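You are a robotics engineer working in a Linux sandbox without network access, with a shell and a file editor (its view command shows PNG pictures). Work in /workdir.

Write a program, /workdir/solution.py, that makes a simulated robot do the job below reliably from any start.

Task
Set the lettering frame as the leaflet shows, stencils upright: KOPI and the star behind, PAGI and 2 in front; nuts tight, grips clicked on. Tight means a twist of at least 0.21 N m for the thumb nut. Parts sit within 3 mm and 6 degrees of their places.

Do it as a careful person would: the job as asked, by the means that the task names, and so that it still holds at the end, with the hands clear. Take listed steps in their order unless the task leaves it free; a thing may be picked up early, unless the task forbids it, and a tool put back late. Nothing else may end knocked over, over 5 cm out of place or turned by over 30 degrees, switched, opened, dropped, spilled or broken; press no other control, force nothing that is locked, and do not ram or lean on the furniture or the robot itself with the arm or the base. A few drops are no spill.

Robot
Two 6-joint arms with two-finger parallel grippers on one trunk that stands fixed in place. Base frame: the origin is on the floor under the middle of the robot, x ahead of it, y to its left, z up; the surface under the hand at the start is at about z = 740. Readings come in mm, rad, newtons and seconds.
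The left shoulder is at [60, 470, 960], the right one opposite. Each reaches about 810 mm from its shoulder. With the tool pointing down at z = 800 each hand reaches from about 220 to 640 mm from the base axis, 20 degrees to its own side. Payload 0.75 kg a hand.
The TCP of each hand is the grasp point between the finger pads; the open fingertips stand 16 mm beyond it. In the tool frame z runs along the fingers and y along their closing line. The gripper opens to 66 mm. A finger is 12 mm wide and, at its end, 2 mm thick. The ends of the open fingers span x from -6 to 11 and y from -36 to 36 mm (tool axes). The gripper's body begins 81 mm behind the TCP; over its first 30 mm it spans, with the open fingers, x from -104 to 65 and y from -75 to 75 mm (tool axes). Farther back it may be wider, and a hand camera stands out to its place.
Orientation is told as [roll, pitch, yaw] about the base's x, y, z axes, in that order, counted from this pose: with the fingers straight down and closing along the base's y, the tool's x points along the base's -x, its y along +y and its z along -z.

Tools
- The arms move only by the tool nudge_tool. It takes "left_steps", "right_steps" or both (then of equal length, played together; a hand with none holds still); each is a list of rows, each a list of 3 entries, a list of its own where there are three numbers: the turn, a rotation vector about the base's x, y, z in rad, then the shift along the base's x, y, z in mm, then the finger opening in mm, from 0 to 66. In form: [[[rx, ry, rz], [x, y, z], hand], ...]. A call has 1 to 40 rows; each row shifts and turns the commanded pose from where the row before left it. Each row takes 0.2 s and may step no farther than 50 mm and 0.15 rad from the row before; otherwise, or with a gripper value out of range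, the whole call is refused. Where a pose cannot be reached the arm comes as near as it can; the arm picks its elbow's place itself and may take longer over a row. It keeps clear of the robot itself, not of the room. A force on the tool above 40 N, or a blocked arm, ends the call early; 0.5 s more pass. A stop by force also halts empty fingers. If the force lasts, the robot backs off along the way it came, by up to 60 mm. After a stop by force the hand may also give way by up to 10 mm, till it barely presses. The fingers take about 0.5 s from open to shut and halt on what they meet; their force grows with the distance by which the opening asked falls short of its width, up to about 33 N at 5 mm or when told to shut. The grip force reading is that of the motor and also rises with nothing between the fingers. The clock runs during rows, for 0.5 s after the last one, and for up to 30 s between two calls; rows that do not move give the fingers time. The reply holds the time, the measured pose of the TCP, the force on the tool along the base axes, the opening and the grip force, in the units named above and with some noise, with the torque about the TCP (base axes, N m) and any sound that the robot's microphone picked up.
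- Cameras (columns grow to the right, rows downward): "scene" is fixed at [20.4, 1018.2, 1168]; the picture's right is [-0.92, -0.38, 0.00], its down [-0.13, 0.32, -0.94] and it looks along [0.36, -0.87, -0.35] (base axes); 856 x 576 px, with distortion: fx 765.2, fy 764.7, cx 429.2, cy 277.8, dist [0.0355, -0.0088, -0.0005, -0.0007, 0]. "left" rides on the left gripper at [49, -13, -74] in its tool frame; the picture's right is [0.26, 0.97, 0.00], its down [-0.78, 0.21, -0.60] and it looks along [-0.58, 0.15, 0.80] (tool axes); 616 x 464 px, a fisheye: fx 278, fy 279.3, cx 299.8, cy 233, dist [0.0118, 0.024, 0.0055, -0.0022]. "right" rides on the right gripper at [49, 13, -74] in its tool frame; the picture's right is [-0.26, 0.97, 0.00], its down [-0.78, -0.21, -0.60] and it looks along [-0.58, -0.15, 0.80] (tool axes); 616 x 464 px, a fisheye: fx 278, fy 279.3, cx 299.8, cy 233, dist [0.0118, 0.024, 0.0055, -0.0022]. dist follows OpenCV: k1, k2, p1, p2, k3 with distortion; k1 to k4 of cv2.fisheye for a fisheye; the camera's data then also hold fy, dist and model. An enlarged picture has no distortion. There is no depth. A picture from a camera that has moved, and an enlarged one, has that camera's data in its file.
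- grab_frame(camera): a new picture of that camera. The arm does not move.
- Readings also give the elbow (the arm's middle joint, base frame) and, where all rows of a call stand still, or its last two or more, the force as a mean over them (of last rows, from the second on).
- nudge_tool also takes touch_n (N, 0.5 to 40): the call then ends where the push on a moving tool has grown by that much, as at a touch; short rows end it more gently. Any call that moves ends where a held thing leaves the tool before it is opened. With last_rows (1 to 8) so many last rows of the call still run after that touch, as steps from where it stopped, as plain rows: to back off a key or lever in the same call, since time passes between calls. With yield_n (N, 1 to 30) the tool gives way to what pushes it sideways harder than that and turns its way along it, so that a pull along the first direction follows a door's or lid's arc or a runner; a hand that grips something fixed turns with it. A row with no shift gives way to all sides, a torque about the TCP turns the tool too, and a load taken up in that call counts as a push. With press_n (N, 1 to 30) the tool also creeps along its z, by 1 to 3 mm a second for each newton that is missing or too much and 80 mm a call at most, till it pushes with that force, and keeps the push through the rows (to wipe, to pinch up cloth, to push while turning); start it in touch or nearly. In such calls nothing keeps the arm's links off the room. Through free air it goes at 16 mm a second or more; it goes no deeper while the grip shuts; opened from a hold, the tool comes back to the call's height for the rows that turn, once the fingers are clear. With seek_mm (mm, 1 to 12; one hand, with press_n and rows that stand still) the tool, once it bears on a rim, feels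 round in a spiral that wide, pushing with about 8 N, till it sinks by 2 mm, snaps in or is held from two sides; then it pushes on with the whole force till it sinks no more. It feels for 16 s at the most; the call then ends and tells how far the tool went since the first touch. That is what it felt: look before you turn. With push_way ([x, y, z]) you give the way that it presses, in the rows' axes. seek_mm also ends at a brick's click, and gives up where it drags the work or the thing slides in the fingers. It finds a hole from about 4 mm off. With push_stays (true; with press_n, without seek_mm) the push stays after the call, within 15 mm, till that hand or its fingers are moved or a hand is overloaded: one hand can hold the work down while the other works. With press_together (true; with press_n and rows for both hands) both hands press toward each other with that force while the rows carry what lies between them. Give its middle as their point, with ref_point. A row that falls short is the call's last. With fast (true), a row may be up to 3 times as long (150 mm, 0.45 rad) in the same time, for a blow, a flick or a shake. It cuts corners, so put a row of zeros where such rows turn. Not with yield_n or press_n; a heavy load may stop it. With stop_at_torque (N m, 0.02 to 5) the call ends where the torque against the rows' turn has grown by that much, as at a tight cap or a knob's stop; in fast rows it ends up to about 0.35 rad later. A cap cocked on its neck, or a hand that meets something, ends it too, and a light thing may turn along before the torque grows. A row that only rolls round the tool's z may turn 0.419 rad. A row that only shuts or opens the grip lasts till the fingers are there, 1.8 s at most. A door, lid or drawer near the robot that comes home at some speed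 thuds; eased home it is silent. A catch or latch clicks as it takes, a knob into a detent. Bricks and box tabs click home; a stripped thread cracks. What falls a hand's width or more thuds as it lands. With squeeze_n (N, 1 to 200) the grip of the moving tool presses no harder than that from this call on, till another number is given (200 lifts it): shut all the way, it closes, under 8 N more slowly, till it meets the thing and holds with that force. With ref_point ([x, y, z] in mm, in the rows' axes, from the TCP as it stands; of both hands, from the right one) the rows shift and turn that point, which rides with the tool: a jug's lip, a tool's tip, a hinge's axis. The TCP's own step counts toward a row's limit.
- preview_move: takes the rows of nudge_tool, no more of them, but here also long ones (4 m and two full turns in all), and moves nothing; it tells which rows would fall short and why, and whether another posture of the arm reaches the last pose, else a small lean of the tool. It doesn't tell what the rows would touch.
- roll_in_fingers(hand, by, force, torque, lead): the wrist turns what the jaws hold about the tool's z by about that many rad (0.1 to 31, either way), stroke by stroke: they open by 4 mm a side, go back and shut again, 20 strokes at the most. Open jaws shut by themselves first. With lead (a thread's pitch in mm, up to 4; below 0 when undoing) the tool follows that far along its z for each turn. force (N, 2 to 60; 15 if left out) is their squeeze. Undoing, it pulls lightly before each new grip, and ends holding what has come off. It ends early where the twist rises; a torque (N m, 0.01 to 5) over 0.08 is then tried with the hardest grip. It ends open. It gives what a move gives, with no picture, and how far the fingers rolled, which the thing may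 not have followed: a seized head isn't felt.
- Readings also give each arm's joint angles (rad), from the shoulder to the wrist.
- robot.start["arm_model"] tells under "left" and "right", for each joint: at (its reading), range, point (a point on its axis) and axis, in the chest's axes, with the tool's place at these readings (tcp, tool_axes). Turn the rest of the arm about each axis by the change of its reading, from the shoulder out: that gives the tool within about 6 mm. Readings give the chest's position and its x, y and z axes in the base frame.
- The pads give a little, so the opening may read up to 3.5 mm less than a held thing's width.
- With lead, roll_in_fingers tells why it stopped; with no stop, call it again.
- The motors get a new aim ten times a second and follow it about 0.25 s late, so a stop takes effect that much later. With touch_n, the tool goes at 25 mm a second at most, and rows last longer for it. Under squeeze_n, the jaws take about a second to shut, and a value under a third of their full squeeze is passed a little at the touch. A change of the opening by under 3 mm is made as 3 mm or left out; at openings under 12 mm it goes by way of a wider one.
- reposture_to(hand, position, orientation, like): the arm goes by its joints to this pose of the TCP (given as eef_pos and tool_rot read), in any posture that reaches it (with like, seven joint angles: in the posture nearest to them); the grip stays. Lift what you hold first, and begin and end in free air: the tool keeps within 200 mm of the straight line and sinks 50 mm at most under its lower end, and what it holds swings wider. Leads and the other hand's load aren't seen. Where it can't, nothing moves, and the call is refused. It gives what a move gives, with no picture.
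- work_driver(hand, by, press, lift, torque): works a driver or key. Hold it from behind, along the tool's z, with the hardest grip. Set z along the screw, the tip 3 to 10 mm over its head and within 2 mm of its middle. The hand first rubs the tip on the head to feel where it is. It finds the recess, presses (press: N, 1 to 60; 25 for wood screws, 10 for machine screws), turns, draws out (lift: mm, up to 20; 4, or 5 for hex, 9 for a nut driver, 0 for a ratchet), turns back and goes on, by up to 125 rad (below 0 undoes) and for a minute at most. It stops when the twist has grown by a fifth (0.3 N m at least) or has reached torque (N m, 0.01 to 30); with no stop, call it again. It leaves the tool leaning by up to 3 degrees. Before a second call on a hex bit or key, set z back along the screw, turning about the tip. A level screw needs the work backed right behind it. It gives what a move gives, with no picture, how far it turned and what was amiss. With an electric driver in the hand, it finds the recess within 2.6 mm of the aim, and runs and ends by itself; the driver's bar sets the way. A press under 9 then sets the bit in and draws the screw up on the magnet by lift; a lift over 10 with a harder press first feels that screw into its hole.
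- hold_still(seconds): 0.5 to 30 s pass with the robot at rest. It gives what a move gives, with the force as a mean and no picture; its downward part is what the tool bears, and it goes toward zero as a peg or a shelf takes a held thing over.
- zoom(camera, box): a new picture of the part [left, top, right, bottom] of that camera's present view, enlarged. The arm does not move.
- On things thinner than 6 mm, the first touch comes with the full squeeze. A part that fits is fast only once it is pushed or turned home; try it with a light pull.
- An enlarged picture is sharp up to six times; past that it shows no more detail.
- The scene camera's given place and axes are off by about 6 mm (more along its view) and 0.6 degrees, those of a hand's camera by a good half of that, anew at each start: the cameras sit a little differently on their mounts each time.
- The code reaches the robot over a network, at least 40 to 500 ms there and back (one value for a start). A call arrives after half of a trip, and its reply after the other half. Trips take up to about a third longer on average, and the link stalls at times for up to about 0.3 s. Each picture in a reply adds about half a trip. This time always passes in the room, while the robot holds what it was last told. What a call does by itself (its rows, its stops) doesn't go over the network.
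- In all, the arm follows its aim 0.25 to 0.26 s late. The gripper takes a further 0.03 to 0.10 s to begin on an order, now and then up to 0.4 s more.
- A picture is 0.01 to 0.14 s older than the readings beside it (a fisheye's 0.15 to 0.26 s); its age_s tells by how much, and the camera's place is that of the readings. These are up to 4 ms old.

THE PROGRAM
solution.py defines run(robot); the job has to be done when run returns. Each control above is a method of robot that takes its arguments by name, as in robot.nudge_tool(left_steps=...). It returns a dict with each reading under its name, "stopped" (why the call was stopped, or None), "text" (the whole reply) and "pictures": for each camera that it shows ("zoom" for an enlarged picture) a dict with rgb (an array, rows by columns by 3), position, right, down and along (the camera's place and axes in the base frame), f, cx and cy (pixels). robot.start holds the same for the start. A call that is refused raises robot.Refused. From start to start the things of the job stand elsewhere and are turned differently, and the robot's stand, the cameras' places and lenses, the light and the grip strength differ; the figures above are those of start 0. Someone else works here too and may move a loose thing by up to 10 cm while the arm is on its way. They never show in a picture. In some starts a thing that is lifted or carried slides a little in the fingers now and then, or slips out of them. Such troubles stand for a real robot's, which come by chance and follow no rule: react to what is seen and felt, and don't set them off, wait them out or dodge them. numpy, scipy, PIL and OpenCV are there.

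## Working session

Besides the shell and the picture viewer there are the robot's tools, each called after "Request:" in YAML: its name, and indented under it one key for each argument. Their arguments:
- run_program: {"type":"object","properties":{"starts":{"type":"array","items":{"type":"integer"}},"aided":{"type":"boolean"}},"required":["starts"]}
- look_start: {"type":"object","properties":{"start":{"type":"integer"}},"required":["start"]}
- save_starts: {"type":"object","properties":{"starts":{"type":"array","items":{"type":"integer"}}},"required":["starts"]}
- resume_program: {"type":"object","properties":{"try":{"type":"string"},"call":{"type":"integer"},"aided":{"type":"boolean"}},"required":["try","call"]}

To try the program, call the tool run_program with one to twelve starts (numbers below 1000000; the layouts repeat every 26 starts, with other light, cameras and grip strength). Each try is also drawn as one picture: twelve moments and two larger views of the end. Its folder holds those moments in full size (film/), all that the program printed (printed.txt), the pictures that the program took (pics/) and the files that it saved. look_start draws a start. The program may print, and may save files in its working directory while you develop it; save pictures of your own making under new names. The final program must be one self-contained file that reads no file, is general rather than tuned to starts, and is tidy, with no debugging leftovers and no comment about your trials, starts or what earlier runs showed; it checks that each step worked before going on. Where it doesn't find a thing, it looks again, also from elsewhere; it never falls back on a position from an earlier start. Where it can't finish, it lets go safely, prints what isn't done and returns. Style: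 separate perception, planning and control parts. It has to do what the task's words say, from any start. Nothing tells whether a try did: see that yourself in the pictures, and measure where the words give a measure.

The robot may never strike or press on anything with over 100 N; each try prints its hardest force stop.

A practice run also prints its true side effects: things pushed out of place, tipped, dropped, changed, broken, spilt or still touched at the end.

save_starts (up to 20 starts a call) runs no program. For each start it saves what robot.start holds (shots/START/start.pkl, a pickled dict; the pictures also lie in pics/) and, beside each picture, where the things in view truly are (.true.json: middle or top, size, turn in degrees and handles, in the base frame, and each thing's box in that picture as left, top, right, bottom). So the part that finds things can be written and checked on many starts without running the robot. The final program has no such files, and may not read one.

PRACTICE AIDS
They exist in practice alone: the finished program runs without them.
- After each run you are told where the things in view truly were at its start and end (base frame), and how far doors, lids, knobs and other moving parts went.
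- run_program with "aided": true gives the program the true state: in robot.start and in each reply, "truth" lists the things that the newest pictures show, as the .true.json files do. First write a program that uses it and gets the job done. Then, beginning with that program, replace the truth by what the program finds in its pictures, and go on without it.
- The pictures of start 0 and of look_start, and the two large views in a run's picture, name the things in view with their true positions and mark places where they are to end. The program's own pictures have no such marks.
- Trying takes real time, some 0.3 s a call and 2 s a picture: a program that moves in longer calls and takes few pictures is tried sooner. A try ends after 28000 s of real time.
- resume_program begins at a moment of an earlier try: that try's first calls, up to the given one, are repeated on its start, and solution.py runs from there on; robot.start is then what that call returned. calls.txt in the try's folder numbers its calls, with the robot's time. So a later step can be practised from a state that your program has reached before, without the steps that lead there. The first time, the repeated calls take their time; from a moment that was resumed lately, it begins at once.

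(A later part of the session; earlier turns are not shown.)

```bash
cd /workdir && cat src/i_work.py src/i_work2.py
```

```text
# =====================================================================================
# Control: looking
# =====================================================================================

class Trouble(Exception):
    """A step did not work."""


ROWS = {ROW_X: "KOPI*", -ROW_X: "PAGI2"}
STOCK = {STENCIL: list("".join(ROWS.values()) + "R7"), PLATE: ["plate"], KNOB: ["grip"] * 2, NUT: ["nut"] * 4}
# What each hand looks at in a survey, in the bench's axes: the frame from so far and this way, then the bench.
FRAME_LOOKS = {"left": [((0, 0), 230, (0.5, -0.3, -1)), ((-30, 60), 170, (0.8, -0.8, -1))],
               "right": [((-40, -60), 250, (0.4, 0.5, -1)), ((-50, -120), 170, (0.8, 0.8, -1))]}
BENCH_LOOKS = {"left": [(-170, -20), (-170, 130), (-170, 290), (-10, 320)],
               "right": [(-170, -110), (-150, -270), (-150, -390), (-30, -330), (80, -270), (80, -390)]}


class Observer:
    """The robot's two hands at the bench, moving about to keep the scene up to date."""

    def __init__(self, robot):
        self.link, start = Link(robot), robot.start
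        chains = {side: Kinematics(start["arm_model"][side], np.array(start["chest position"])) for side in HANDS}
        mounts = {side: inverse(self.link.pose(side)) @ View(start["pictures"][side]).told for side in HANDS}
        self.calibration, self.scene = Calibration(chains, mounts), Scene()
        self.sight = Sight(self.calibration, self.scene)
        self.arms = {side: Arm(self.link, self.calibration, side) for side in HANDS}
        self.last_seen = {}      # by name: where a part that is missing from the scene should be looked for

    def reach(self, arm):
        return Reach(self.calibration, arm.side)

    def ground(self):
        """A function that gives the height of what loose parts may lie on."""
        with self.scene.without(*self.scene.loose):
            heights = height_map(self.scene.bodies)
        heights = cv2.morphologyEx(heights, cv2.MORPH_OPEN, np.ones((3, 3)))
        top = BOARD_Z + (FRAME_TOP if not self.scene.fitted else PLATE_Z + 5)
        return lambda points: np.minimum(heights[map_cells(points)], top)

    def travel(self, arm, tool, opening=None, headroom=14):
        """Takes a hand, and what it holds, to a pose over everything on the way; the other hand makes room."""
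        for other in self.arms.values():
            if other is not arm:
                self.park(other)
        self.glide(arm, tool, opening, headroom)

    def glide(self, arm, tool, opening, headroom):
        points = np.vstack(hand_skin(max(arm.asked, arm.opening, opening or 0)))
        if arm.load:
            points = np.r_[points, apply(inverse(arm.grip), PART_SKINS[arm.load.shape])]
        if arm.follow(route(arm.chain, Room(self.scene), arm.tool, tool, points, headroom), opening):
            raise Trouble("the hand was stopped on its way")

    def park(self, arm):
        home = self.calibration.stance @ pose((300, arm.chain.shoulder[1] * 0.9, 960), tool_axes(0))
        if norm(arm.tool[:3, 3] - home[:3, 3]) > 40:
            self.glide(arm, home, OPEN, 40)

    def picture(self, arm):
        """A new view from a hand's camera, placed against the bench."""
        view = self.sight.view(self.link.picture(arm.side), arm.side, arm.opening, arm.load, arm.grip)
        if not arm.load and arm.opening > 45:
            self.sight.fit_mount(view)
        if arm.side in self.sight.calibrated:
            self.sight.localise(view)
        else:
            self.sight.find_frame(view)
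        logview(self,view) #DEV
        return view

    def close_up(self, arm, view, points):
        """An enlarged view of these points, from where a view was just taken."""
        return self.sight.enlarged(self.link.zoom(arm.side, view.project(points)), view)

    def look(self, arm, point, distance, direction=-Z, yaw=None, headroom=14):
        """A list with a view of a point; empty if this hand can't get one."""
        mount = self.calibration.mount(arm.side)
        tool = lookout(self.reach(arm), Room(self.scene), mount, point, distance, direction, yaw)
        if tool is None:
            return []
        self.travel(arm, tool, OPEN, headroom)
        return [self.picture(arm)]

    def calibrate(self):
        """Finds the frame with each hand."""
        start = self.link.robot.start
        for side in HANDS:
            view = self.sight.view(start["pictures"][side], side, self.arms[side].opening)
            self.sight.fit_mount(view)
            if side == "left" and not self.sight.find_frame(view):
                raise Trouble("the frame was not found")
        self.scene.kept_free = [Body(STAND, self.calibration.stance), Body(SURROUNDS, self.scene.bench.T)]

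    def survey(self, shift=(0, 0)):
        """Looks over the whole bench."""
        views, bench = [], self.scene.bench.T
        for side, arm in self.arms.items():
            for place, distance, direction in FRAME_LOOKS[side]:
                views += self.look(arm, apply(bench, (*np.add(place, shift), 8)), distance, direction, None, 50)
            for place in BENCH_LOOKS[side]:
                views += self.look(arm, apply(bench, (*np.add(place, shift), 8)), 200, -Z, 0, 50)
        self.scene.kept_free[0].T = self.calibration.stance
        for view in views:
            self.sight.localise(view, learn=False)
        self.take_stock(views)

    def refit(self, part, views, firm=True):
        """Fits a part to new views; True if they show it there. If firm, its height and tilt are trusted."""
        probe = Body(part.shape, part.T)
        tilt = 0.7 * DEG if firm and abs(part.T[2, 2]) > 0.995 else 4 * DEG
        with self.scene.without(part):
            merit = refit(probe, views, self.scene, spread((2.5, 2.5, 0.7 if firm else 2.5), (tilt, tilt, 5 * DEG)))
        part.merit=merit #DEV
        if merit > 0.5:
            part.T = probe.T
        return merit > 0.5

    def lose(self, part):
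        self.last_seen[part.name] = part.at
        self.scene.fitted.pop(part, None)
        if part in self.scene.parts:
            self.scene.parts.remove(part)

    def missing(self, shape):
        names = list(STOCK[shape])
        for part in self.scene.parts + [arm.load for arm in self.arms.values() if arm.load]:
            if part.name in names:
                names.remove(part.name)
        return names

    def take_stock(self, views):
        """Drops the loose parts that the views show to be gone, and adds those that the scene lacks."""
        scene = self.scene
        for part in scene.loose:
            near = [view for view in nearest_views(views, part.at, scene, 3) if norm(view.at - part.at) < 280]
            if sum(len(Outline(view, part, scene.bodies)) for view in near) > 25 and not self.refit(part, near):
                say('  gone',part.name,part.at,round(part.merit,2)) #DEV
                self.lose(part)
        ground = self.ground()
        for shape in STOCK:
            names = self.missing(shape)
            if not names:
                continue
            found = (find_plate(views, scene, ground) if shape is PLATE
                     else find_parts(shape, len(names), views, scene, ground))
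            if shape is STENCIL and found:
                name_stencils(found, names, views, scene)
            for part in found:
                part.name = part.name or names[0]
            say('  found',[(p.name,p.at.round().astype(int).tolist(),int(tilt_of(p.T)/DEG)) for p in found],'of',names) #DEV

    def find(self, name):
        """The loose parts of this name; where the scene has none, the hands look for them."""
        def known():
            return [part for part in self.scene.loose if part.name == name]

        if not known() and name in self.last_seen:
            views, centre = [], self.last_seen[name] * (1, 1, 0) + Z * (BOARD_Z + 8)
            for offset in (0 * X, -70 * X + 50 * Y, -70 * X - 50 * Y, 60 * X - 60 * Y, 60 * X + 60 * Y):
                for arm in sorted(self.arms.values(), key=lambda arm: norm(arm.chain.shoulder - centre - offset)):
                    seen = self.look(arm, centre + offset, 190, -Z, None, 30)
                    if seen:
                        views += seen
                        break
                if len(views) > 1:
                    self.take_stock(views)
                if known():
                    break
        for shift in ((0, 0), (45, 45)):
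            if not known():
                self.survey(shift)
        return known()


# =====================================================================================
# Control: picking and placing
# =====================================================================================

class Handler(Observer):
    """Moves parts from place to place."""

    def plan(self, part, goals, turns=(0,), shun=()):
        with self.scene.without(part):
            planner = Planner(part, Room(self.scene), [self.reach(arm) for arm in self.arms.values()])
            return planner.plan(goals, turns, shun)

    def steady(self, arm, tool, *tolerances):
        if arm.settle(tool, *tolerances):
            raise Trouble("the hand was stopped")

    def pick(self, part, hop):
        arm, opening = self.arms[hop.side], min(hop.width + FINGER_ROOM + 5, OPEN)
        grip = hop.grip
        part.T = hop.pick @ inverse(grip)
        way_up = unit(Z - hop.pick[2, 1] * hop.pick[:3, 1])
        self.travel(arm, moved(hop.pick, 36 * way_up), opening)
        before=part.T.copy() #DEV
        seen = self.refit(part, [self.picture(arm)])
        say('pick',part.name,hop.side,hop.width,angs(hop.pick),'seen',round(part.merit,2),gap(part.T,before)[:3],'t',self.link.readings['time']) #DEV
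        if not seen:
            self.lose(part)
            raise Trouble("the part is not where it was")
        tool = part.T @ grip
        self.steady(arm, moved(tool, 16 * way_up), 2.0, 5.0, 2 * DEG)
        self.steady(arm, tool, 1.3, 1.7, 1.5 * DEG)
        grip = inverse(part.T) @ arm.tool
        miss=gap(arm.tool,tool) #DEV
        arm.fingers(0)
        say('  miss',miss[:3],'opening',arm.opening,'shift',gap(inverse(part.T)@arm.tool,grip)[:3]) #DEV
        if not -4.5 < arm.opening - hop.width < 3:
            arm.fingers(opening)
            arm.follow([moved(tool, 36 * way_up)])
            raise Trouble("the fingers did not close on the part")
        arm.load, arm.width = part, hop.width
        arm.grip = centred(inverse(part.T) @ arm.tool, inverse(part.T) @ tool)
        self.scene.parts.remove(part)
        self.scene.fitted.pop(part, None)
        if arm.follow([moved(tool, 25 * Z)], speed=20):
            raise Trouble("the part did not come up")

    def check_grip(self, arm):
        """Looks at how the part sits in the fingers."""
        view = self.picture(arm)
        before=arm.grip #DEV
        arm.grip, merit = self.sight.fit_grip(view, arm.load, arm.grip)
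        d=gap(inverse(arm.grip),inverse(before));say('  grip',round(merit,2),d[:3],d[3:]/DEG,'view',len(VLOG)-1,view.placed,round(view.share,2),view.count,view.step[:3]) #DEV

    def release(self, arm, rise=35):
        part = arm.load
        part.T, arm.load = arm.tool @ inverse(arm.grip), None
        self.scene.parts.append(part)
        arm.fingers(min(arm.width + FINGER_ROOM - 1, OPEN))
        arm.follow([moved(arm.tool, rise * Z)], speed=20)

    def place(self, arm, target):
        """Sets the part down at the pose that the function target gives, and looks how it lies."""
        part = arm.load
        self.travel(arm, moved(target() @ arm.grip, 22 * Z))
        self.check_grip(arm)
        self.steady(arm, moved(target() @ arm.grip, 10 * Z), 0.9, 3.0, 1.0 * DEG)
        miss=gap(arm.tool,moved(target() @ arm.grip, 10 * Z)) #DEV
        if arm.follow([moved(target() @ arm.grip, -2 * Z)], speed=5, free=False):
            raise Trouble("the hand was stopped")
        m=gap(arm.tool,target()@arm.grip);say('  place',angs(arm.tool),'hover miss',miss[:3],'end miss',m[:3],arm.force) #DEV
        self.release(arm)
        part.T = target()
        return part

    def bring(self, part, goals, turns=(0,), shun=None):
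        """Moves a part on till a hand holds it in a grip that reaches a goal; returns that last hop."""
        for _ in range(5):
            hop = self.plan(part, goals, turns, shun)
            if hop is None:
                raise Trouble("no grip reaches")
            shun.append(hop)
            self.pick(part, hop)
            shun.pop()
            if hop.last:
                return hop
            arm = self.arms[hop.side]
            self.place(arm, lambda: hop.place @ inverse(hop.grip))
            if not self.refit(part, [self.picture(arm)], firm=False):
                self.lose(part)
                raise Trouble("the part did not stay where it was put")
            say('  lies',round(part.merit,2),gap(part.T,hop.place @ inverse(hop.grip))[:3]) #DEV
        raise Trouble("the part got no nearer to its place")

    def put_down(self, arm):
        """Sets what the hand holds on the nearest free spot of the board."""
        room, reach, tool = Room(self.scene), self.reach(arm), arm.tool
        points = np.r_[np.vstack(hand_skin(arm.width + FINGER_ROOM)), apply(inverse(arm.grip), PART_SKINS[arm.load.shape])]
        middle, choices = (tool @ inverse(arm.grip))[:3, 3], []
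        for spot in room.free_spots(30, 40):
            there = moved(tool, np.r_[spot[:2] - middle[:2], 0])
            there = moved(there, Z * (room.depth(apply(there, points), 1) + 1))
            choices.append((there[2, 3] / 3 + norm(spot[:2] - middle[:2]) / 100 + reach.strain(there), there))
        cost, there = min(choices, key=lambda choice: choice[0], default=(np.inf, tool))
        if np.isfinite(cost):
            self.travel(arm, moved(there, 15 * Z))
            arm.follow([there], speed=8, free=False)
        self.release(arm)

    def recover(self):
        """Brings the hands back to a known state after a trouble: empty and off the bench."""
        for arm in self.arms.values():
            if arm.tool[2, 3] < BOARD_Z + 70:
                arm.follow([moved(arm.tool, 15 * Z)], speed=10)
            if arm.load:
                part = arm.load
                if arm.opening > 10:
                    with contextlib.suppress(Trouble):
                        self.put_down(arm)
                if arm.load:
                    part.T, arm.load = arm.tool @ inverse(arm.grip), None
                    arm.fingers(OPEN)
                    self.calibration.loosen_frame()
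                self.lose(part)
```

```bash
cd /workdir && cat src/g_plan.py src/f_room.py
```

```text
# =====================================================================================
# Planning: grips and transfers
# =====================================================================================

PAD = np.array([3.4, 0, 11.0])       # the point of the pads that a grip is centred on
PAD_CELLS = np.array([(x, 0, z) for x in np.arange(-0.6, 8, 2) for z in np.arange(1, 16, 2)])
FINGER_ROOM = 8.0                    # the opening beyond a part's width that a plan makes sure of
HOP_COST = 3.0
NUT_HOLD, NUT_OPENING = 2.7, 39.0    # where over its middle a nut is held, and the opening between two strokes


class Handling:
    """The ways to hold one kind of part, and the ways to put it down for a new grip."""

    def __init__(self, faces, spins, rests, widest_tilt=180, lever_cost=0.01):
        """Each face: the tool's yaw, the width, the face's half length and span of z, and where to hold it."""
        rows = []
        for yaw, width, half, (low, high), alongs, heights in faces:
            for tilt, along, z in itertools.product(np.arange(-widest_tilt, widest_tilt, 7.5) * DEG, alongs, heights):
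                axes, direction = tool_axes(yaw * DEG, tilt), heading(yaw * DEG)
                grip = pose(direction * along + Z * z - axes @ PAD, axes)
                pad = apply(grip, PAD_CELLS)
                area = 4 * np.sum((np.abs(pad @ direction) < half) & (pad[:, 2] > low) & (pad[:, 2] < high))
                if area > 35:
                    rows.append((grip, width, max(90 - area, 0) / 40 + lever_cost * abs(along)))
        self.grips, self.widths, self.costs = (np.array(column) for column in zip(*rows))
        self.spins = np.array([flat_pose(0, 0, 0, 2 * np.pi * k / spins) for k in range(spins)])
        self.rests = [(turn(Z * 2 * np.pi * k / count) @ rotation, cost)
                      for rotation, count, cost in rests for k in range(count)]


HANDLING = {
    STENCIL: Handling([(yaw, 40, 26, (-6, 8), (0, 10, -10, 19, -19), (-4.5, 0, 3.5, 6)) for yaw in (0, 180)]
                      + [(yaw, 52, 20, (-6, 8), (0, 12, -12), (-4.5, 0, 3.5, 6)) for yaw in (90, 270)], 1,
                      [(np.eye(3), 16, 0), (turn(X * 90 * DEG), 8, 1), (turn(X * -90 * DEG), 8, 1)]),
    PLATE: Handling([(yaw, 33, 100, (-5, 5), (0, 20, -20, 40, -40), (1.5,)) for yaw in (90, 270)], 2, [], 53, 0.03),
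    NUT: Handling([(0, 27.5, 5.7, (-2.6, 8), (0,), (NUT_HOLD,))], 8,
                  [(np.eye(3), 3, 0), (turn(Y * 90 * DEG), 12, 1)]
                  + [(turn(Y * tip * DEG), 12, tip / 40) for tip in (10, 20)]),
    KNOB: Handling([(0, 27.5, 6, (3, 16), (0,), (9,))], 24,
                   [(np.eye(3), 1, 0), (turn(Y * 83 * DEG), 12, 1), (turn(Y * np.pi), 1, 1)])}


def centred(grip, planned):
    """The grip once the closing fingers have centred the part and squared it to the pads, as in the plan."""
    pad = apply(grip, PAD)
    grip = swung(grip, pad, np.cross(grip[:3, 1], planned[:3, 1]))
    return moved(grip, planned[:3, 1] * ((planned[:3, 3] - pad) @ planned[:3, 1]))


class Hop:
    """One pick and place: the arm, the grip and the tool's two poses; last if it ends at the goal."""

    def __init__(self, side, grip, width, pick, place, last, cost):
        self.side, self.grip, self.width, self.pick, self.place = side, grip, width, pick, place
        self.last, self.cost = last, cost


class Planner:
    """Finds how a part gets to a goal: in one grip, or by way of the board with a new grip or the other arm."""

    def __init__(self, part, room, reaches):
        self.part, self.room, self.reaches, self.handling = part, room, reaches, HANDLING[part.shape]

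    def tools(self, T):
        """The tool's poses, by spin and grip, on a part at this pose."""
        if self.part.shape is KNOB and abs(T[2, 2]) < 0.95:
            T = T @ flat_pose(0, 0, 0, np.arctan2(T[2, 1], T[2, 0]))
        return (T @ self.handling.spins)[:, None] @ self.handling.grips

    @staticmethod
    def posture_costs(tools):
        """Upright tools are best; a camera that is tipped down sees less."""
        tilt, lean = np.arccos(np.clip(-tools[..., 2, 2], -1, 1)), np.arcsin(np.minimum(np.abs(tools[..., 2, 1]), 1))
        cost = (0.9 + 0.4 * (tools[..., 2, 0] < 0)) * (tilt / (45 * DEG)) ** 2 + 1.5 * (lean / (20 * DEG)) ** 2
        return np.where((tilt > 56 * DEG) | (lean > 24 * DEG), np.inf, cost)

    def room_costs(self, tools, widths):
        costs = np.zeros(len(tools))
        for width in np.unique(widths):
            side, under = self.room.margins(tools[widths == width], width + FINGER_ROOM)
            costs[widths == width] = (np.where(side > 0, np.interp(side, (1, 2, 4, 6), (1.5, 0.8, 0.25, 0)), np.inf)
                                      + 0.1 * np.maximum(4 - under, 0))
        return costs

    def costs(self, T, turns=(0,), rough=False):
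        """What each tool on a part at this pose costs, by arm, spin and grip.

        The hand must also be able to turn the part about the vertical by each of the turns.
        A rough cost takes no account of what stands nearby.
        """
        tools = self.tools(T)
        posture = self.posture_costs(tools)
        spin, grip = np.nonzero(np.isfinite(posture))
        worst = np.zeros((len(self.reaches), len(grip)))
        for angle in turns:
            turned = swung(np.eye(4), T[:3, 3], Z * angle) @ tools[spin, grip]
            cost = np.array([reach.strain(turned) for reach in self.reaches])
            if not rough:
                open_to = np.isfinite(cost + worst).any(0)
                cost[:, open_to] += self.room_costs(turned[open_to], self.handling.widths[grip[open_to]])
            worst = np.maximum(worst, cost)
        costs = np.full((len(self.reaches),) + posture.shape, np.inf)
        costs[:, spin, grip] = worst + posture[spin, grip]
        return costs

    def stops(self, goal):
        """Poses on the board at which the part may be put down, with their costs."""
        shape, found = self.part.shape, []
        for x, y, z, spare in self.room.free_spots(shape.radius + 6, 60):
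            way = norm((x, y) - self.part.at[:2]) + norm((x, y) - goal[:2, 3])
            found.append((way / 700 + max(25 - spare, 0) / 40, x, y, z))
        upright = self.part.T[2, 2] > (0.5 if shape is STENCIL else -0.4)
        rests = [(R, cost) for R, cost in self.handling.rests if not (upright and shape is STENCIL and cost)]
        return [(pose((x, y, z - (shape.corners @ R[2]).min()), R), cost + extra)
                for cost, x, y, z in sorted(found)[:22] for R, extra in rests]

    def plan(self, goals, turns=(0,), shun=()):
        """The first hop toward the cheapest of the goals, which are pairs of pose and cost; None if there is none.

        Grips like those of the hops to shun cost more.
        """
        handling = self.handling
        picks = self.costs(self.part.T)
        for hop in shun:
            alike = np.abs(self.tools(self.part.T)[..., :3, :3] - hop.pick[:3, :3]).max((-1, -2)) < 0.25
            picks[HANDS.index(hop.side)] += 1.5 * alike
        start = picks.min(1) + handling.costs + HOP_COST
        places = [T for T, _ in goals]
        tables = [self.costs(T, turns) + cost for T, cost in goals]
        ends = np.array([table.min(1) for table in tables])
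        checked = set(range(len(goals)))
        if (start + ends).min() > HOP_COST + 2.5:
            stops = self.stops(goals[0][0])
            places += [T for T, _ in stops]
            ends = np.concatenate([ends] + [self.costs(T, rough=True).min(1)[None] + cost / 2 for T, cost in stops])
        while True:
            # What is left to pay once the part lies at each place; nothing at a goal.
            left = np.where(np.arange(len(places)) < len(goals), 0, np.inf)
            for _ in range(3):
                onward = (ends + left[:, None, None]).min(0) + handling.costs + HOP_COST
                left[len(goals):] = (ends[len(goals):] + onward).min((1, 2), initial=np.inf)
            path, held = [], start
            while not path or path[-1][0] >= len(goals):
                total = held + ends + left[:, None, None]
                if not np.isfinite(total.min()) or len(path) > 4:
                    return None
                path.append((*np.unravel_index(total.argmin(), total.shape), total.min()))
                held = ends[path[-1][0]] + handling.costs + HOP_COST
            unchecked = {step[0] for step in path} - checked
            if not unchecked:
                break
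            for index in unchecked:
                ends[index] = self.costs(places[index]).min(1) + stops[index - len(goals)][1] / 2
            checked |= unchecked
        index, arm, grip, cost = path[0]
        table = tables[index] if index < len(goals) else self.costs(places[index])
        return Hop(HANDS[arm], handling.grips[grip], handling.widths[grip],
                   self.tools(self.part.T)[picks[arm, :, grip].argmin(), grip],
                   self.tools(places[index])[table[arm, :, grip].argmin(), grip], index < len(goals), cost)


class Swing:
    """How a hand turns a nut on its stud: with this tilt, from the first yaw clockwise through the span."""

    def __init__(self, side, tilt, first, span, cost):
        self.side, self.tilt, self.first, self.span, self.cost = side, tilt, first, span, cost

    def tool(self, middle, angle):
        """The tool on a nut with this middle, so far into the stroke."""
        axes = tool_axes(self.first - angle, self.tilt)
        return pose(middle + Z * NUT_HOLD - axes @ PAD, axes)


def plan_swing(middle, reaches, room=None):
    """The best swing for a nut with this middle; None if no hand can turn it by one flat."""
    best, step = None, FLAT / 6
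    for reach, tilt in itertools.product(reaches, np.arange(-40, 56, 5) * DEG):
        swing = Swing(reach.side, tilt, 0, 0, 0)
        tools = np.array([swing.tool(middle, k * step) for k in range(48)])
        costs = reach.strain(tools, 6) + Planner.posture_costs(tools)
        if room and np.isfinite(costs).any():
            costs[room.margins(tools, NUT_OPENING)[0] < 2] = np.inf
        for flats in (1, 2, 3, 4):
            windows = np.array([np.roll(costs, -k) for k in range(6 * flats + 1)])
            total = windows.max(0) + 0.1 * windows.mean(0) + 2 / flats
            if total.min() < (best.cost if best else np.inf):
                best = Swing(reach.side, tilt, -total.argmin() * step, flats * FLAT, total.min())
    return best


# =====================================================================================
# Planning: free room and routes
# =====================================================================================

MARGINS = (1, 2, 4, 6, 9, 12)
MAP_CORNER, MAP_SIZE = np.array([100.0, -700.0]), (850, 1500)


def skin(solids, spacing):
    """Points strewn over the faces of solids."""
    points = []
    for solid in solids:
        for a, b, c in solid.corners[ConvexHull(solid.corners).simplices]:
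            count = int(max(norm(a - b), norm(b - c), norm(c - a)) / spacing) + 1
            points += [(a * i + b * j + c * (count - i - j)) / count
                       for i in range(count + 1) for j in range(count + 1 - i)]
    points = np.array(points)
    return points[np.unique(np.round(points / (0.7 * spacing)), axis=0, return_index=True)[1]]


TIP_SKIN = np.r_[skin(FINGERTIPS[1].solids, 4), FINGERTIPS[1].corners]
ROOT_SKIN = np.r_[skin(FINGER_ROOTS[1].solids, 12), FINGER_ROOTS[1].corners]
BLOCK_SKIN = np.vstack([skin(HAND_BLOCKS, 14)] + [block.corners for block in HAND_BLOCKS])
PART_SKINS = {shape: np.r_[skin(shape.solids, 6), shape.corners] for shape in (STENCIL, PLATE, NUT, KNOB)}


def hand_skin(opening):
    """Points on the fingertips, and on the rest of the hand."""
    tips, roots = (np.vstack([(points + Y * opening / 2) * (1, s, 1) for s in (1, -1)])
                   for points in (TIP_SKIN, ROOT_SKIN))
    return tips, np.r_[roots, BLOCK_SKIN]


def map_cells(points):
    cells = (points[..., :2] - MAP_CORNER + 0.5).astype(np.int32)
    return np.clip(cells[..., 0], 0, MAP_SIZE[0] - 1), np.clip(cells[..., 1], 0, MAP_SIZE[1] - 1)


def raise_map(heights, body):
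    """Enters a body's upper surface in a height map of 1 mm cells."""
    for solid in body.shape.solids:
        rows, columns = map_cells(apply(body.T, solid.corners))
        x, y = np.ogrid[rows.min():rows.max() + 1, columns.min():columns.max() + 1]
        top, bottom = np.full((x.size, y.size), np.inf, np.float32), np.float32(-np.inf)
        for a, b, c, d in (solid.planes @ inverse(body.T)):
            level = -(a * (x + MAP_CORNER[0]) + b * (y + MAP_CORNER[1]) + d).astype(np.float32)
            if c > -1e-4:
                top = np.minimum(top, level / np.float32(max(c, 1e-4)))
            else:
                bottom = np.maximum(bottom, level / np.float32(c))
        heights[x, y] = np.maximum(heights[x, y], np.where(top > np.maximum(bottom, 600), top, 0))


def height_map(bodies):
    heights = np.full(MAP_SIZE, TABLE_Z, np.float32)
    for body in bodies:
        raise_map(heights, body)
    return heights


class Room:
    """Height maps of the scene, widened by each of the margins."""

    def __init__(self, scene):
        self.heights = height_map(scene.bodies + scene.kept_free)
        self.widened = [cv2.dilate(self.heights, cv2.getStructuringElement(cv2.MORPH_ELLIPSE, (2 * m + 1,) * 2))
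                        for m in MARGINS]

    def depth(self, points, level):
        """How far the points (or each set of them) reach under the map of this level of margin."""
        return (self.widened[level][map_cells(points)] - points[..., 2]).max(-1)

    def margins(self, tools, opening):
        """For each tool: its fingertips' side room (0 if none; the hand needs more), and the room under them."""
        tips, rest = (np.float32(points) @ np.float32(tools[:, :3, :3]).swapaxes(1, 2) + np.float32(tools[:, None, :3, 3])
                      for points in hand_skin(opening))
        side, free = np.zeros(len(tools)), np.arange(len(tools))
        for level in range(len(MARGINS) - 2):
            free = free[self.depth(tips[free], level) < 0.5]
            free = free[self.depth(rest[free], level + 2) < -MARGINS[level + 1]]
            side[free] = MARGINS[level]
        return side, -self.depth(tips, 0)

    def rise(self, tool, points, headroom):
        """How far a tool has to go up to give its points this headroom and the widest margin."""
        return max(self.depth(apply(tool, points), -1) + headroom, 0)

    def free_spots(self, radius, count):
        """So many spots on the board, spread out, that have this much room around them."""
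        room = cv2.distanceTransform((np.abs(self.heights - BOARD_Z) < 1).astype(np.uint8), cv2.DIST_L2, 5)
        spots = []
        while len(spots) < count and room.max() > radius:
            row, column = np.unravel_index(np.minimum(room, radius + 25).argmax(), room.shape)
            spots.append(np.r_[MAP_CORNER + (row, column), BOARD_Z, room[row, column] - radius])
            cv2.circle(room, (int(column), int(row)), 45, 0, -1)
        return np.array(spots).reshape(-1, 4)


class Reach:
    """What one arm can reach, by its calibration."""

    def __init__(self, calibration, side):
        self.side, self.chain = side, calibration.chains[side]
        self.to_arm = inverse(calibration.foot(side))
        stretched = self.chain.forward(np.array([0.6, 1.0, 0.7, 0, 1, 0]))[1]
        self.errors = calibration.joint_errors(side, stretched)

    def spare(self, tool):
        return self.chain.spare_reach(self.to_arm @ tool, self.errors)

    def strain(self, tool, least=4.0):
        """0 for an easy pose, more toward the arm's limits, infinite beyond them; also for arrays of poses."""
        spare, wrist = self.spare(tool), self.chain.spare_turn(self.to_arm @ tool)
        return np.where((spare < least) | (spare > 380) | (wrist < 0.08), np.inf,
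                        np.maximum(1 - spare / 45, 0) + np.maximum(1 - wrist / 0.4, 0))


def route(chain, room, start, end, points, headroom=14):
    """Poses from start to end that keep the tool's points over everything on the way."""
    first, last = tool_angles(start), tool_angles(end)
    for angles, T in ((first, start), (last, end)):
        angles[0] = chain.azimuth(T) + wrap(angles[0] - chain.azimuth(T))
    wrists = [apply(T, chain.wrist_in_tool) for T in (start, end)]
    poses = []
    for share in np.linspace(0, 1, int(max(norm(wrists[1] - wrists[0]) / 15, norm(last - first) / 0.08)) + 2):
        axes = tool_axes(*(first + share * (last - first)))
        position = wrists[0] + share * (wrists[1] - wrists[0]) - axes @ chain.wrist_in_tool
        poses.append(pose((*position[:2], start[2, 3] + share * (end[2, 3] - start[2, 3])), axes))
    heights = np.array([T[2, 3] + room.rise(T, points, headroom) for T in poses])
    steps = np.abs(np.subtract.outer(*[np.arange(len(poses))] * 2))
    for T, height in zip(poses, (heights - 10 * np.maximum(steps - 1, 0)).max(1)):
        T[2, 3] = height
    return poses + [end]


def lookout(reach, room, mount, point, distance, direction, yaw=None):
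    """A pose from which the hand's camera sees the point beside the fingers, looking about this way."""
    ray = unit(mount[:3, :3] @ (0, -0.4, 1))
    azimuth = np.arctan2(*(point - reach.chain.shoulder)[1::-1])
    points = np.vstack(hand_skin(66))
    best, least = None, np.inf
    for heading_angle, tilt in itertools.product(azimuth + np.arange(-90, 91, 15) * DEG, np.arange(-30, 46, 7.5) * DEG):
        axes = tool_axes(heading_angle, tilt)
        tool = pose(point - axes @ (mount[:3, 3] + ray * distance), axes)
        cost = 3 * norm(axes @ ray - unit(direction)) + 0.3 * abs(wrap(heading_angle - (azimuth if yaw is None else yaw)))
        if cost < least:
            cost += reach.strain(tool, 15)
        if cost < least and not room.rise(tool, points, 15):
            best, least = tool, cost
    return best
```

```bash
cd /workdir && cat src/d_sight.py src/d_calibration.py; cat dev/tail.py dev/mk.sh dev/exp11.py dev/exp9.py dev/exp4.py
```

```text
# =====================================================================================
# Perception: the hands' cameras
# =====================================================================================

class Scene:
    """What is known of the things on the bench."""

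    def __init__(self):
        self.frame, self.bench = Body(FRAME, np.eye(4), "frame"), Body(BENCH, np.eye(4), "bench")
        self.parts, self.kept_free = [], []
        self.fitted = {}      # the parts that are on the frame, with their poses in its axes

    def put_frame(self, T):
        self.frame.T = T
        for part, place in self.fitted.items():
            part.T = T @ place

    @property
    def loose(self):
        return [part for part in self.parts if part not in self.fitted]

    @property
    def fixtures(self):
        return [self.frame, self.bench]

    @property
    def bodies(self):
        return self.fixtures + self.parts

    @contextlib.contextmanager
    def without(self, *parts):
        before, self.parts = self.parts, [part for part in self.parts if part not in parts]
        try:
            yield
        finally:
            self.parts = before + [part for part in self.parts if part not in before]


class Sight:
    """Turns the hands' pictures into views whose poses are known against the bench."""

    def __init__(self, calibration, scene):
        self.calibration, self.scene, self.calibrated = calibration, scene, set()

    def view(self, picture, hand, opening, load=None, grip=None):
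        view = View(picture)
        view.side, view.opening, view.load, view.grip, view.placed = hand, opening, load, grip, False
        view.reading = view.told @ inverse(self.calibration.told_mounts[hand])
        self.predict(view)
        return view

    def predict(self, view):
        """Puts the view and the frame where the calibration expects them; returns the covariance of that."""
        (view.T, frame), slopes, noise = self.calibration.expect_view(view.side, view.reading)
        self.scene.put_frame(frame)
        view.mount = self.calibration.mount(view.side)
        tool = inverse(view.mount)
        view.carried = hand_bodies(tool, view.opening)
        if view.load:
            view.carried.append(Body(view.load.shape, tool @ inverse(view.grip)))
        return self.calibration.doubt(slopes, noise)

    @staticmethod
    def enlarged(picture, view):
        """The view of an enlarged picture that was taken from the same place as this view."""
        close = View(picture)
        step = inverse(view.told) @ close.told
        close.T, close.mount = view.T @ step, view.mount @ step
        close.carried = [Body(body.shape, inverse(step) @ body.T) for body in view.carried]
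        return close

    def find_frame(self, view):
        """Localises a view of a hand that is not yet calibrated; True if the frame was found."""
        for x, y, yaw in flat_guesses([view], FRAME, BOARD_Z + FRAME_TOP, (250, 800), (-400, 600),
                                      np.arange(-30, 31, 5) * DEG, 3):
            seen = flat_pose(x, y, BOARD_Z, yaw)
            if not self.calibrated:
                self.calibration.bench = self.scene.bench.T = seen
            if self.localise(view, self.calibration.frame @ inverse(seen)):
                self.calibrated.add(view.side)
                return True
        return False

    def localise(self, view, hint=np.eye(4), learn=True):
        """Fits a view to the frame and the bench and lets the calibration learn from it; True if it fits."""
        scene = self.scene
        doubt = self.predict(view)
        expected = [view.T, scene.frame.T]
        vague = np.sqrt((np.diag(doubt)[3:6] + (np.diag(doubt)[:3] + np.diag(doubt)[6:9]) / 250 ** 2).max())
        best, landmarks = None, scene.fixtures + [part for part in scene.fitted if part.shape is PLATE]
        for wide in (False, True) if vague < 0.5 * DEG else (True,):
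            view.T = hint @ expected[0]
            scene.put_frame(expected[1])
            information = np.linalg.inv(doubt * (4 if wide and vague < 0.5 * DEG else 1))
            if wide:
                angle = np.clip(2.5 * vague, 2 * DEG, 8 * DEG)
                aim_view(view, landmarks, scene.bodies, angle, np.linspace(-angle, angle, 5) / 2)
            outlines, remaining = fit([(view, body) for body in landmarks], [view, scene.frame], expected, information,
                                      scene.bodies, (8, 5, 5, 4, 2.5) if wide else (4, 2.5), list(scene.fitted))
            share, count = agreement(outlines)
            step = np.r_[gap(view.T, expected[0]), gap(scene.frame.T, expected[1])]
            least_share, least_count = (0.65, 150 if vague > 2 * DEG else 60) if wide else (0.55, 30)
            good = share > least_share and count > least_count and step @ information @ step < 60
            if not best and not wide or good and (not best or count > 1.15 * best[0]): view.share, view.step, view.count, view.chi, view.outlines, view.wide = share, step, count, step @ information @ step, outlines, wide #DEV
            if not hasattr(view,'share'): view.share, view.step, view.count, view.chi, view.outlines, view.wide = share, step, count, step @ information @ step, outlines, wide #DEV
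            if good and (not best or count > 1.15 * best[0]):
                best = count, [view.T, scene.frame.T], information, remaining
            if share > 0.8 or count < 60 * share:
                break
        view.placed = best is not None
        if best and learn:
            self.calibration.learn(functools.partial(self.calibration.expect_view, view.side, view.reading), *best[1:])
        self.predict(view)
        if best:
            view.T = best[1][0]
        return view.placed

    def fit_mount(self, view):
        """Learns the camera's place on the hand from the outline of the empty fingers."""
        expect = functools.partial(self.calibration.expect_mount, view.side)
        probe, hand = copy.copy(view), hand_bodies(np.eye(4), view.opening)
        (probe.T,), slopes, noise = expect()
        probe.carried, doubt = [], self.calibration.doubt(slopes, noise)
        reaches = (22, 14, 8, 4, 2.5) if np.trace(doubt[:3, :3]) > 4 else (5, 3, 2.5)
        information = np.linalg.inv(doubt)
        outlines, remaining = fit([(probe, tip) for tip in hand[:2]], [probe], [probe.T], information, hand, reaches,
                                  behind=METAL)
        view.mshare=[agreement([outline])[0] for outline in outlines] #DEV
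        if min(agreement([outline])[0] for outline in outlines) > 0.7:
            self.calibration.learn(expect, [probe.T], information, remaining)

    def fit_grip(self, view, part, grip):
        """The tool's pose in the axes of the part that it holds, as the view shows it, and the fit's merit."""
        probe, tool = copy.copy(view), view.T @ inverse(view.mount)
        probe.carried = view.carried[:-1]
        held = Body(part.shape, tool @ inverse(grip))
        axes = both(tool[:3, :3])
        information = axes @ spread((2, 0.5, 2), np.array([1.5, 4, 1.5]) * DEG) @ axes.T
        reaches = (12, 8, 4, 2.5) if view.fisheye else (24, 12, 6, 3)
        merit = refit(held, [probe], self.scene, information, reaches, METAL)
        view.held=held #DEV
        return (inverse(held.T) @ tool if merit > 0.45 else grip), merit

    def fit_post(self, view, shape, T):
        """How far a stud or pin truly stands from this pose, or None if the view does not show it."""
        post = Body(shape, T)
        others = Scene()
        others.frame, others.bench, others.parts = Body(FLAT_FRAME, self.scene.frame.T), self.scene.bench, self.scene.parts
        merit = refit(post, [view], others, spread((2, 2, 0.01), 1e-4), (24, 12, 6, 3))
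        say('  post',round(merit,2),gap(post.T,T)[:3]) #DEV
        return gap(post.T, T)[:3] if merit > 0.4 else None


# =====================================================================================
# Perception: where the hands truly are
# =====================================================================================

HANDS = ("left", "right")
ARM_SPREAD = np.repeat([2 * DEG, 2 * DEG, 0.7 * DEG, 0.7 * DEG, 6, 0.3 * DEG, 5, 0.6 * DEG], 3)
STANCE, SLIDE, STATES = slice(48, 51), slice(51, 54), 54
VIEW_NOISE = np.linalg.inv(spread(0.3, 0.1 * DEG))
FRAME_NOISE = np.linalg.inv(spread(0.03, 0.01 * DEG))


def carried_over(lever):
    """Turns a step of one point of a rigid body into the step of the point at this lever."""
    return np.block([[np.eye(3), -np.cross(np.eye(3), lever)], [np.zeros((3, 3)), np.eye(3)]])


def both(rotation):
    """A rotation that acts on a step's shift and on its turn."""
    return np.kron(np.eye(2), rotation)


class Calibration:
    """Estimates the errors in the motors' readings from what the cameras see.

    The bench stays where it was first seen. Each arm has joint offsets (6), joint sag (6), a step of
    its foot (6) and a step of its camera on the mount (6). Then come the robot's stance against the
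    bench and the frame's slide on the board (x, y and yaw each).
    """

    def __init__(self, chains, mounts):
        self.chains, self.told_mounts, self.bench = chains, mounts, np.eye(4)
        self.slots = {hand: slice(24 * i, 24 * i + 24) for i, hand in enumerate(HANDS)}
        self.state = np.zeros(STATES)
        self.covariance = np.diag(np.r_[ARM_SPREAD, ARM_SPREAD, 40, 40, 10 * DEG, 0.1, 0.1, 0.03 * DEG] ** 2)
        self.prior, self.sightings = (self.state, self.covariance), []

    def level_step(self, slot):
        x, y, yaw = self.state[slot]
        return moved(swung(np.eye(4), self.bench[:3, 3], Z * yaw), (x, y, 0))

    @property
    def stance(self):
        return self.level_step(STANCE)

    @property
    def frame(self):
        return self.level_step(SLIDE) @ self.bench

    def foot(self, hand):
        x = self.state[self.slots[hand]]
        return self.stance @ moved(swung(np.eye(4), self.chains[hand].shoulder, x[15:18]), x[12:15])

    def mount(self, hand):
        return moved(self.told_mounts[hand], self.state[self.slots[hand]][18:])

    def joint_errors(self, hand, jacobian):
        x = self.state[self.slots[hand]]
        return x[:6] - x[6:12] * jacobian[2] / 500

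    def tool(self, hand, reading):
        """The true pose of a tool whose pose reads like this."""
        chain = self.chains[hand]
        q = chain.solve(reading)
        nominal, jacobian = chain.forward(q)
        return self.foot(hand) @ chain.forward(q + self.joint_errors(hand, jacobian))[0] @ inverse(nominal) @ reading

    def reading(self, hand, tool):
        """How the pose reads when the tool truly is here."""
        to_arm = inverse(self.foot(hand))
        reading = to_arm @ tool
        for _ in range(3):
            reading = moved(reading, gap(to_arm @ tool, to_arm @ self.tool(hand, reading)))
        return reading

    def expect_view(self, hand, reading):
        """The poses of a camera and of the frame, how they move with the state, and their noise."""
        chain, tool = self.chains[hand], self.tool(hand, reading)
        camera = tool @ self.mount(hand)
        q, foot, stance = chain.solve(reading), self.foot(hand), self.stance
        jacobian = chain.forward(q)[1]
        joints = (carried_over(camera[:3, 3] - tool[:3, 3]) @ both(foot[:3, :3])
                  @ chain.forward(q + self.joint_errors(hand, jacobian))[1])
        slopes = np.zeros((12, STATES))
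        slopes[:6, self.slots[hand]] = np.c_[
            joints, -joints * jacobian[2] / 500,
            carried_over(camera[:3, 3] - apply(foot, chain.shoulder)) @ both(stance[:3, :3]), both(tool[:3, :3])]
        slopes[:6, STANCE] = carried_over(camera[:3, 3] - apply(stance, self.bench[:3, 3]))[:, [0, 1, 5]]
        slopes[6:, SLIDE] = np.eye(6)[:, [0, 1, 5]]
        return [camera, self.frame], slopes, block_diag(VIEW_NOISE, FRAME_NOISE)

    def expect_mount(self, hand):
        """The same for a camera's pose on its hand."""
        return [self.mount(hand)], np.eye(STATES)[self.slots[hand]][18:], VIEW_NOISE

    def doubt(self, slopes, noise):
        return slopes @ self.covariance @ slopes.T + noise

    def learn(self, expect, poses, information, remaining):
        """Takes in the poses that a picture gave, fitted with this information and left with this covariance."""
        expected, _, noise = expect()
        firmness = np.linalg.inv(remaining) - information
        pull = information @ np.concatenate([gap(a, b) for a, b in zip(poses, expected)])
        softening = np.linalg.inv(np.eye(len(pull)) + firmness @ noise)
        self.sightings.append((expect, poses, softening @ firmness, softening @ pull))
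        for _ in range(2):
            H = np.linalg.inv(self.prior[1])
            g = H @ (self.prior[0] - self.state)
            for expect, poses, firmness, pull in self.sightings:
                expected, slopes, _ = expect()
                H += slopes.T @ firmness @ slopes
                g += slopes.T @ (pull + firmness @ np.concatenate([gap(a, b) for a, b in zip(poses, expected)]))
            self.covariance = np.linalg.inv(H)
            self.state = self.state + self.covariance @ g

    def loosen_frame(self, shift=1.5, angle=0.4 * DEG):
        """The frame was touched and may have slid by about this much."""
        self.covariance = (self.covariance + self.covariance.T) / 2
        self.covariance[SLIDE, SLIDE] += np.diag([shift, shift, angle]) ** 2
        self.prior, self.sightings = (self.state, self.covariance), []
import pickle,traceback,sys,io,os
def _named():
    G=globals();D={k:v for k,v in G.items() if isinstance(v,Shape) or isinstance(v,type) and v.__module__==Job.__module__}
    return D
def checkpoint(j,name):
    D={id(v):k for k,v in _named().items()}
    j.calibration.loosen_frame(1e-3,1e-5)
    for b in j.scene.bodies+[a.load for a in j.arms.values() if a.load]: b.__dict__.pop('outlines',None)
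    class P(pickle.Pickler):
        def persistent_id(s,o):
            if o is j.link: return 'link'
            return D.get(id(o))
    P(open(name+'.ckpt','wb')).dump(j);say('CHECKPOINT',name,'t',j.link.readings['time'])
def restore(robot,path):
    D=_named();D['link']=Link(robot)
    class U(pickle.Unpickler):
        def persistent_load(s,k): return D[k]
    return U(open(path,'rb')).load()
def dump():
    pickle.dump(dict(A=ALOG,V=VLOG),open('log.pkl','wb'));open('said.txt','w').write('\n'.join(SAID)+'\n')
RESUME=None
def run(robot):
    j=restore(robot,RESUME) if RESUME else Job(robot)
    try: main(j)
    except Exception as e:
        say(traceback.format_exc()[-1200:]);print('FAILED',repr(e))
    dump()
def st(j,arm,tag,ref):
    g=gap(arm.tool@inverse(arm.grip),ref);say(tag,g[:3],(g[3:]/DEG).round(),'lag',gap(arm.aim,arm.reading)[:3],'F',arm.force,'M',arm.moment.round(2)*100,arm.opening)
def zoomat(j,arm,p,r,name):
    v=j.picture(arm);c=v.project(p);b=[int(c[0]-r),int(c[1]-r),int(c[0]+r),int(c[1]+r)]
    z=j.link.robot.zoom(camera=arm.side,box=b)['pictures']['zoom'];pickle.dump((z,v.T,v.told,j.scene.frame.T),open(name+'.pkl','wb'))
def brief(r): return [l for l in r['text'].split('\n') if not l.startswith(('left_','right_','chest'))]
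cd /workdir; cat src/*.py dev/tail.py $1 > solution.py; python3 -c "exec(open(\"solution.py\").read())"
RESUME='/workdir/runs/024_start2/four.ckpt'
def main(j):
    la=Arm.lose_aim
    def lose(arm):
        say('   lag at stop',gap(arm.aim,arm.reading)[:3],brief(j.link.readings)[1:]);la(arm);say('   off before',arm.lag.state[:6]*[1,1,1,57,57,57])
    Arm.lose_aim=lose
    for p in range(3):
        for s in j.studs:
            arm,sw=j.swing_for(s);tot=0
            for k in range(9):
                a,stop=j.stroke(arm,s,sw,9,.3,20);tot+=a
                if stop: break
            T=moved(arm.tool,25*Z);arm.follow([T]);say('   up miss',gap(arm.tool,T)*[1,1,1,57,57,57],'off',arm.lag.state[:6]*[1,1,1,57,57,57],'TOTAL',round(tot/DEG))
            if p==0: j.see_nut(arm,s)
    Arm.lose_aim=la
    checkpoint(j,'tight')
RESUME='/workdir/runs/014_start2/plate.ckpt'
def main(j):
    j.studs=[Stud(x,y) for x,y in [(66,-132),(-66,132),(66,132),(-66,-132)]]
    for s in j.studs:
        print(j.attempt('nut',j.set_nut,s));j.run_down(s,NUT_Z+.7)
    checkpoint(j,'four')
def main(j):
    j.calibrate();j.survey()
    ok=j.set_stencils();print('stencils',ok,sum('TROUBLE' in s for s in SAID))
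    for a in j.arms.values(): j.park(a)
    checkpoint(j,'stencils')
```

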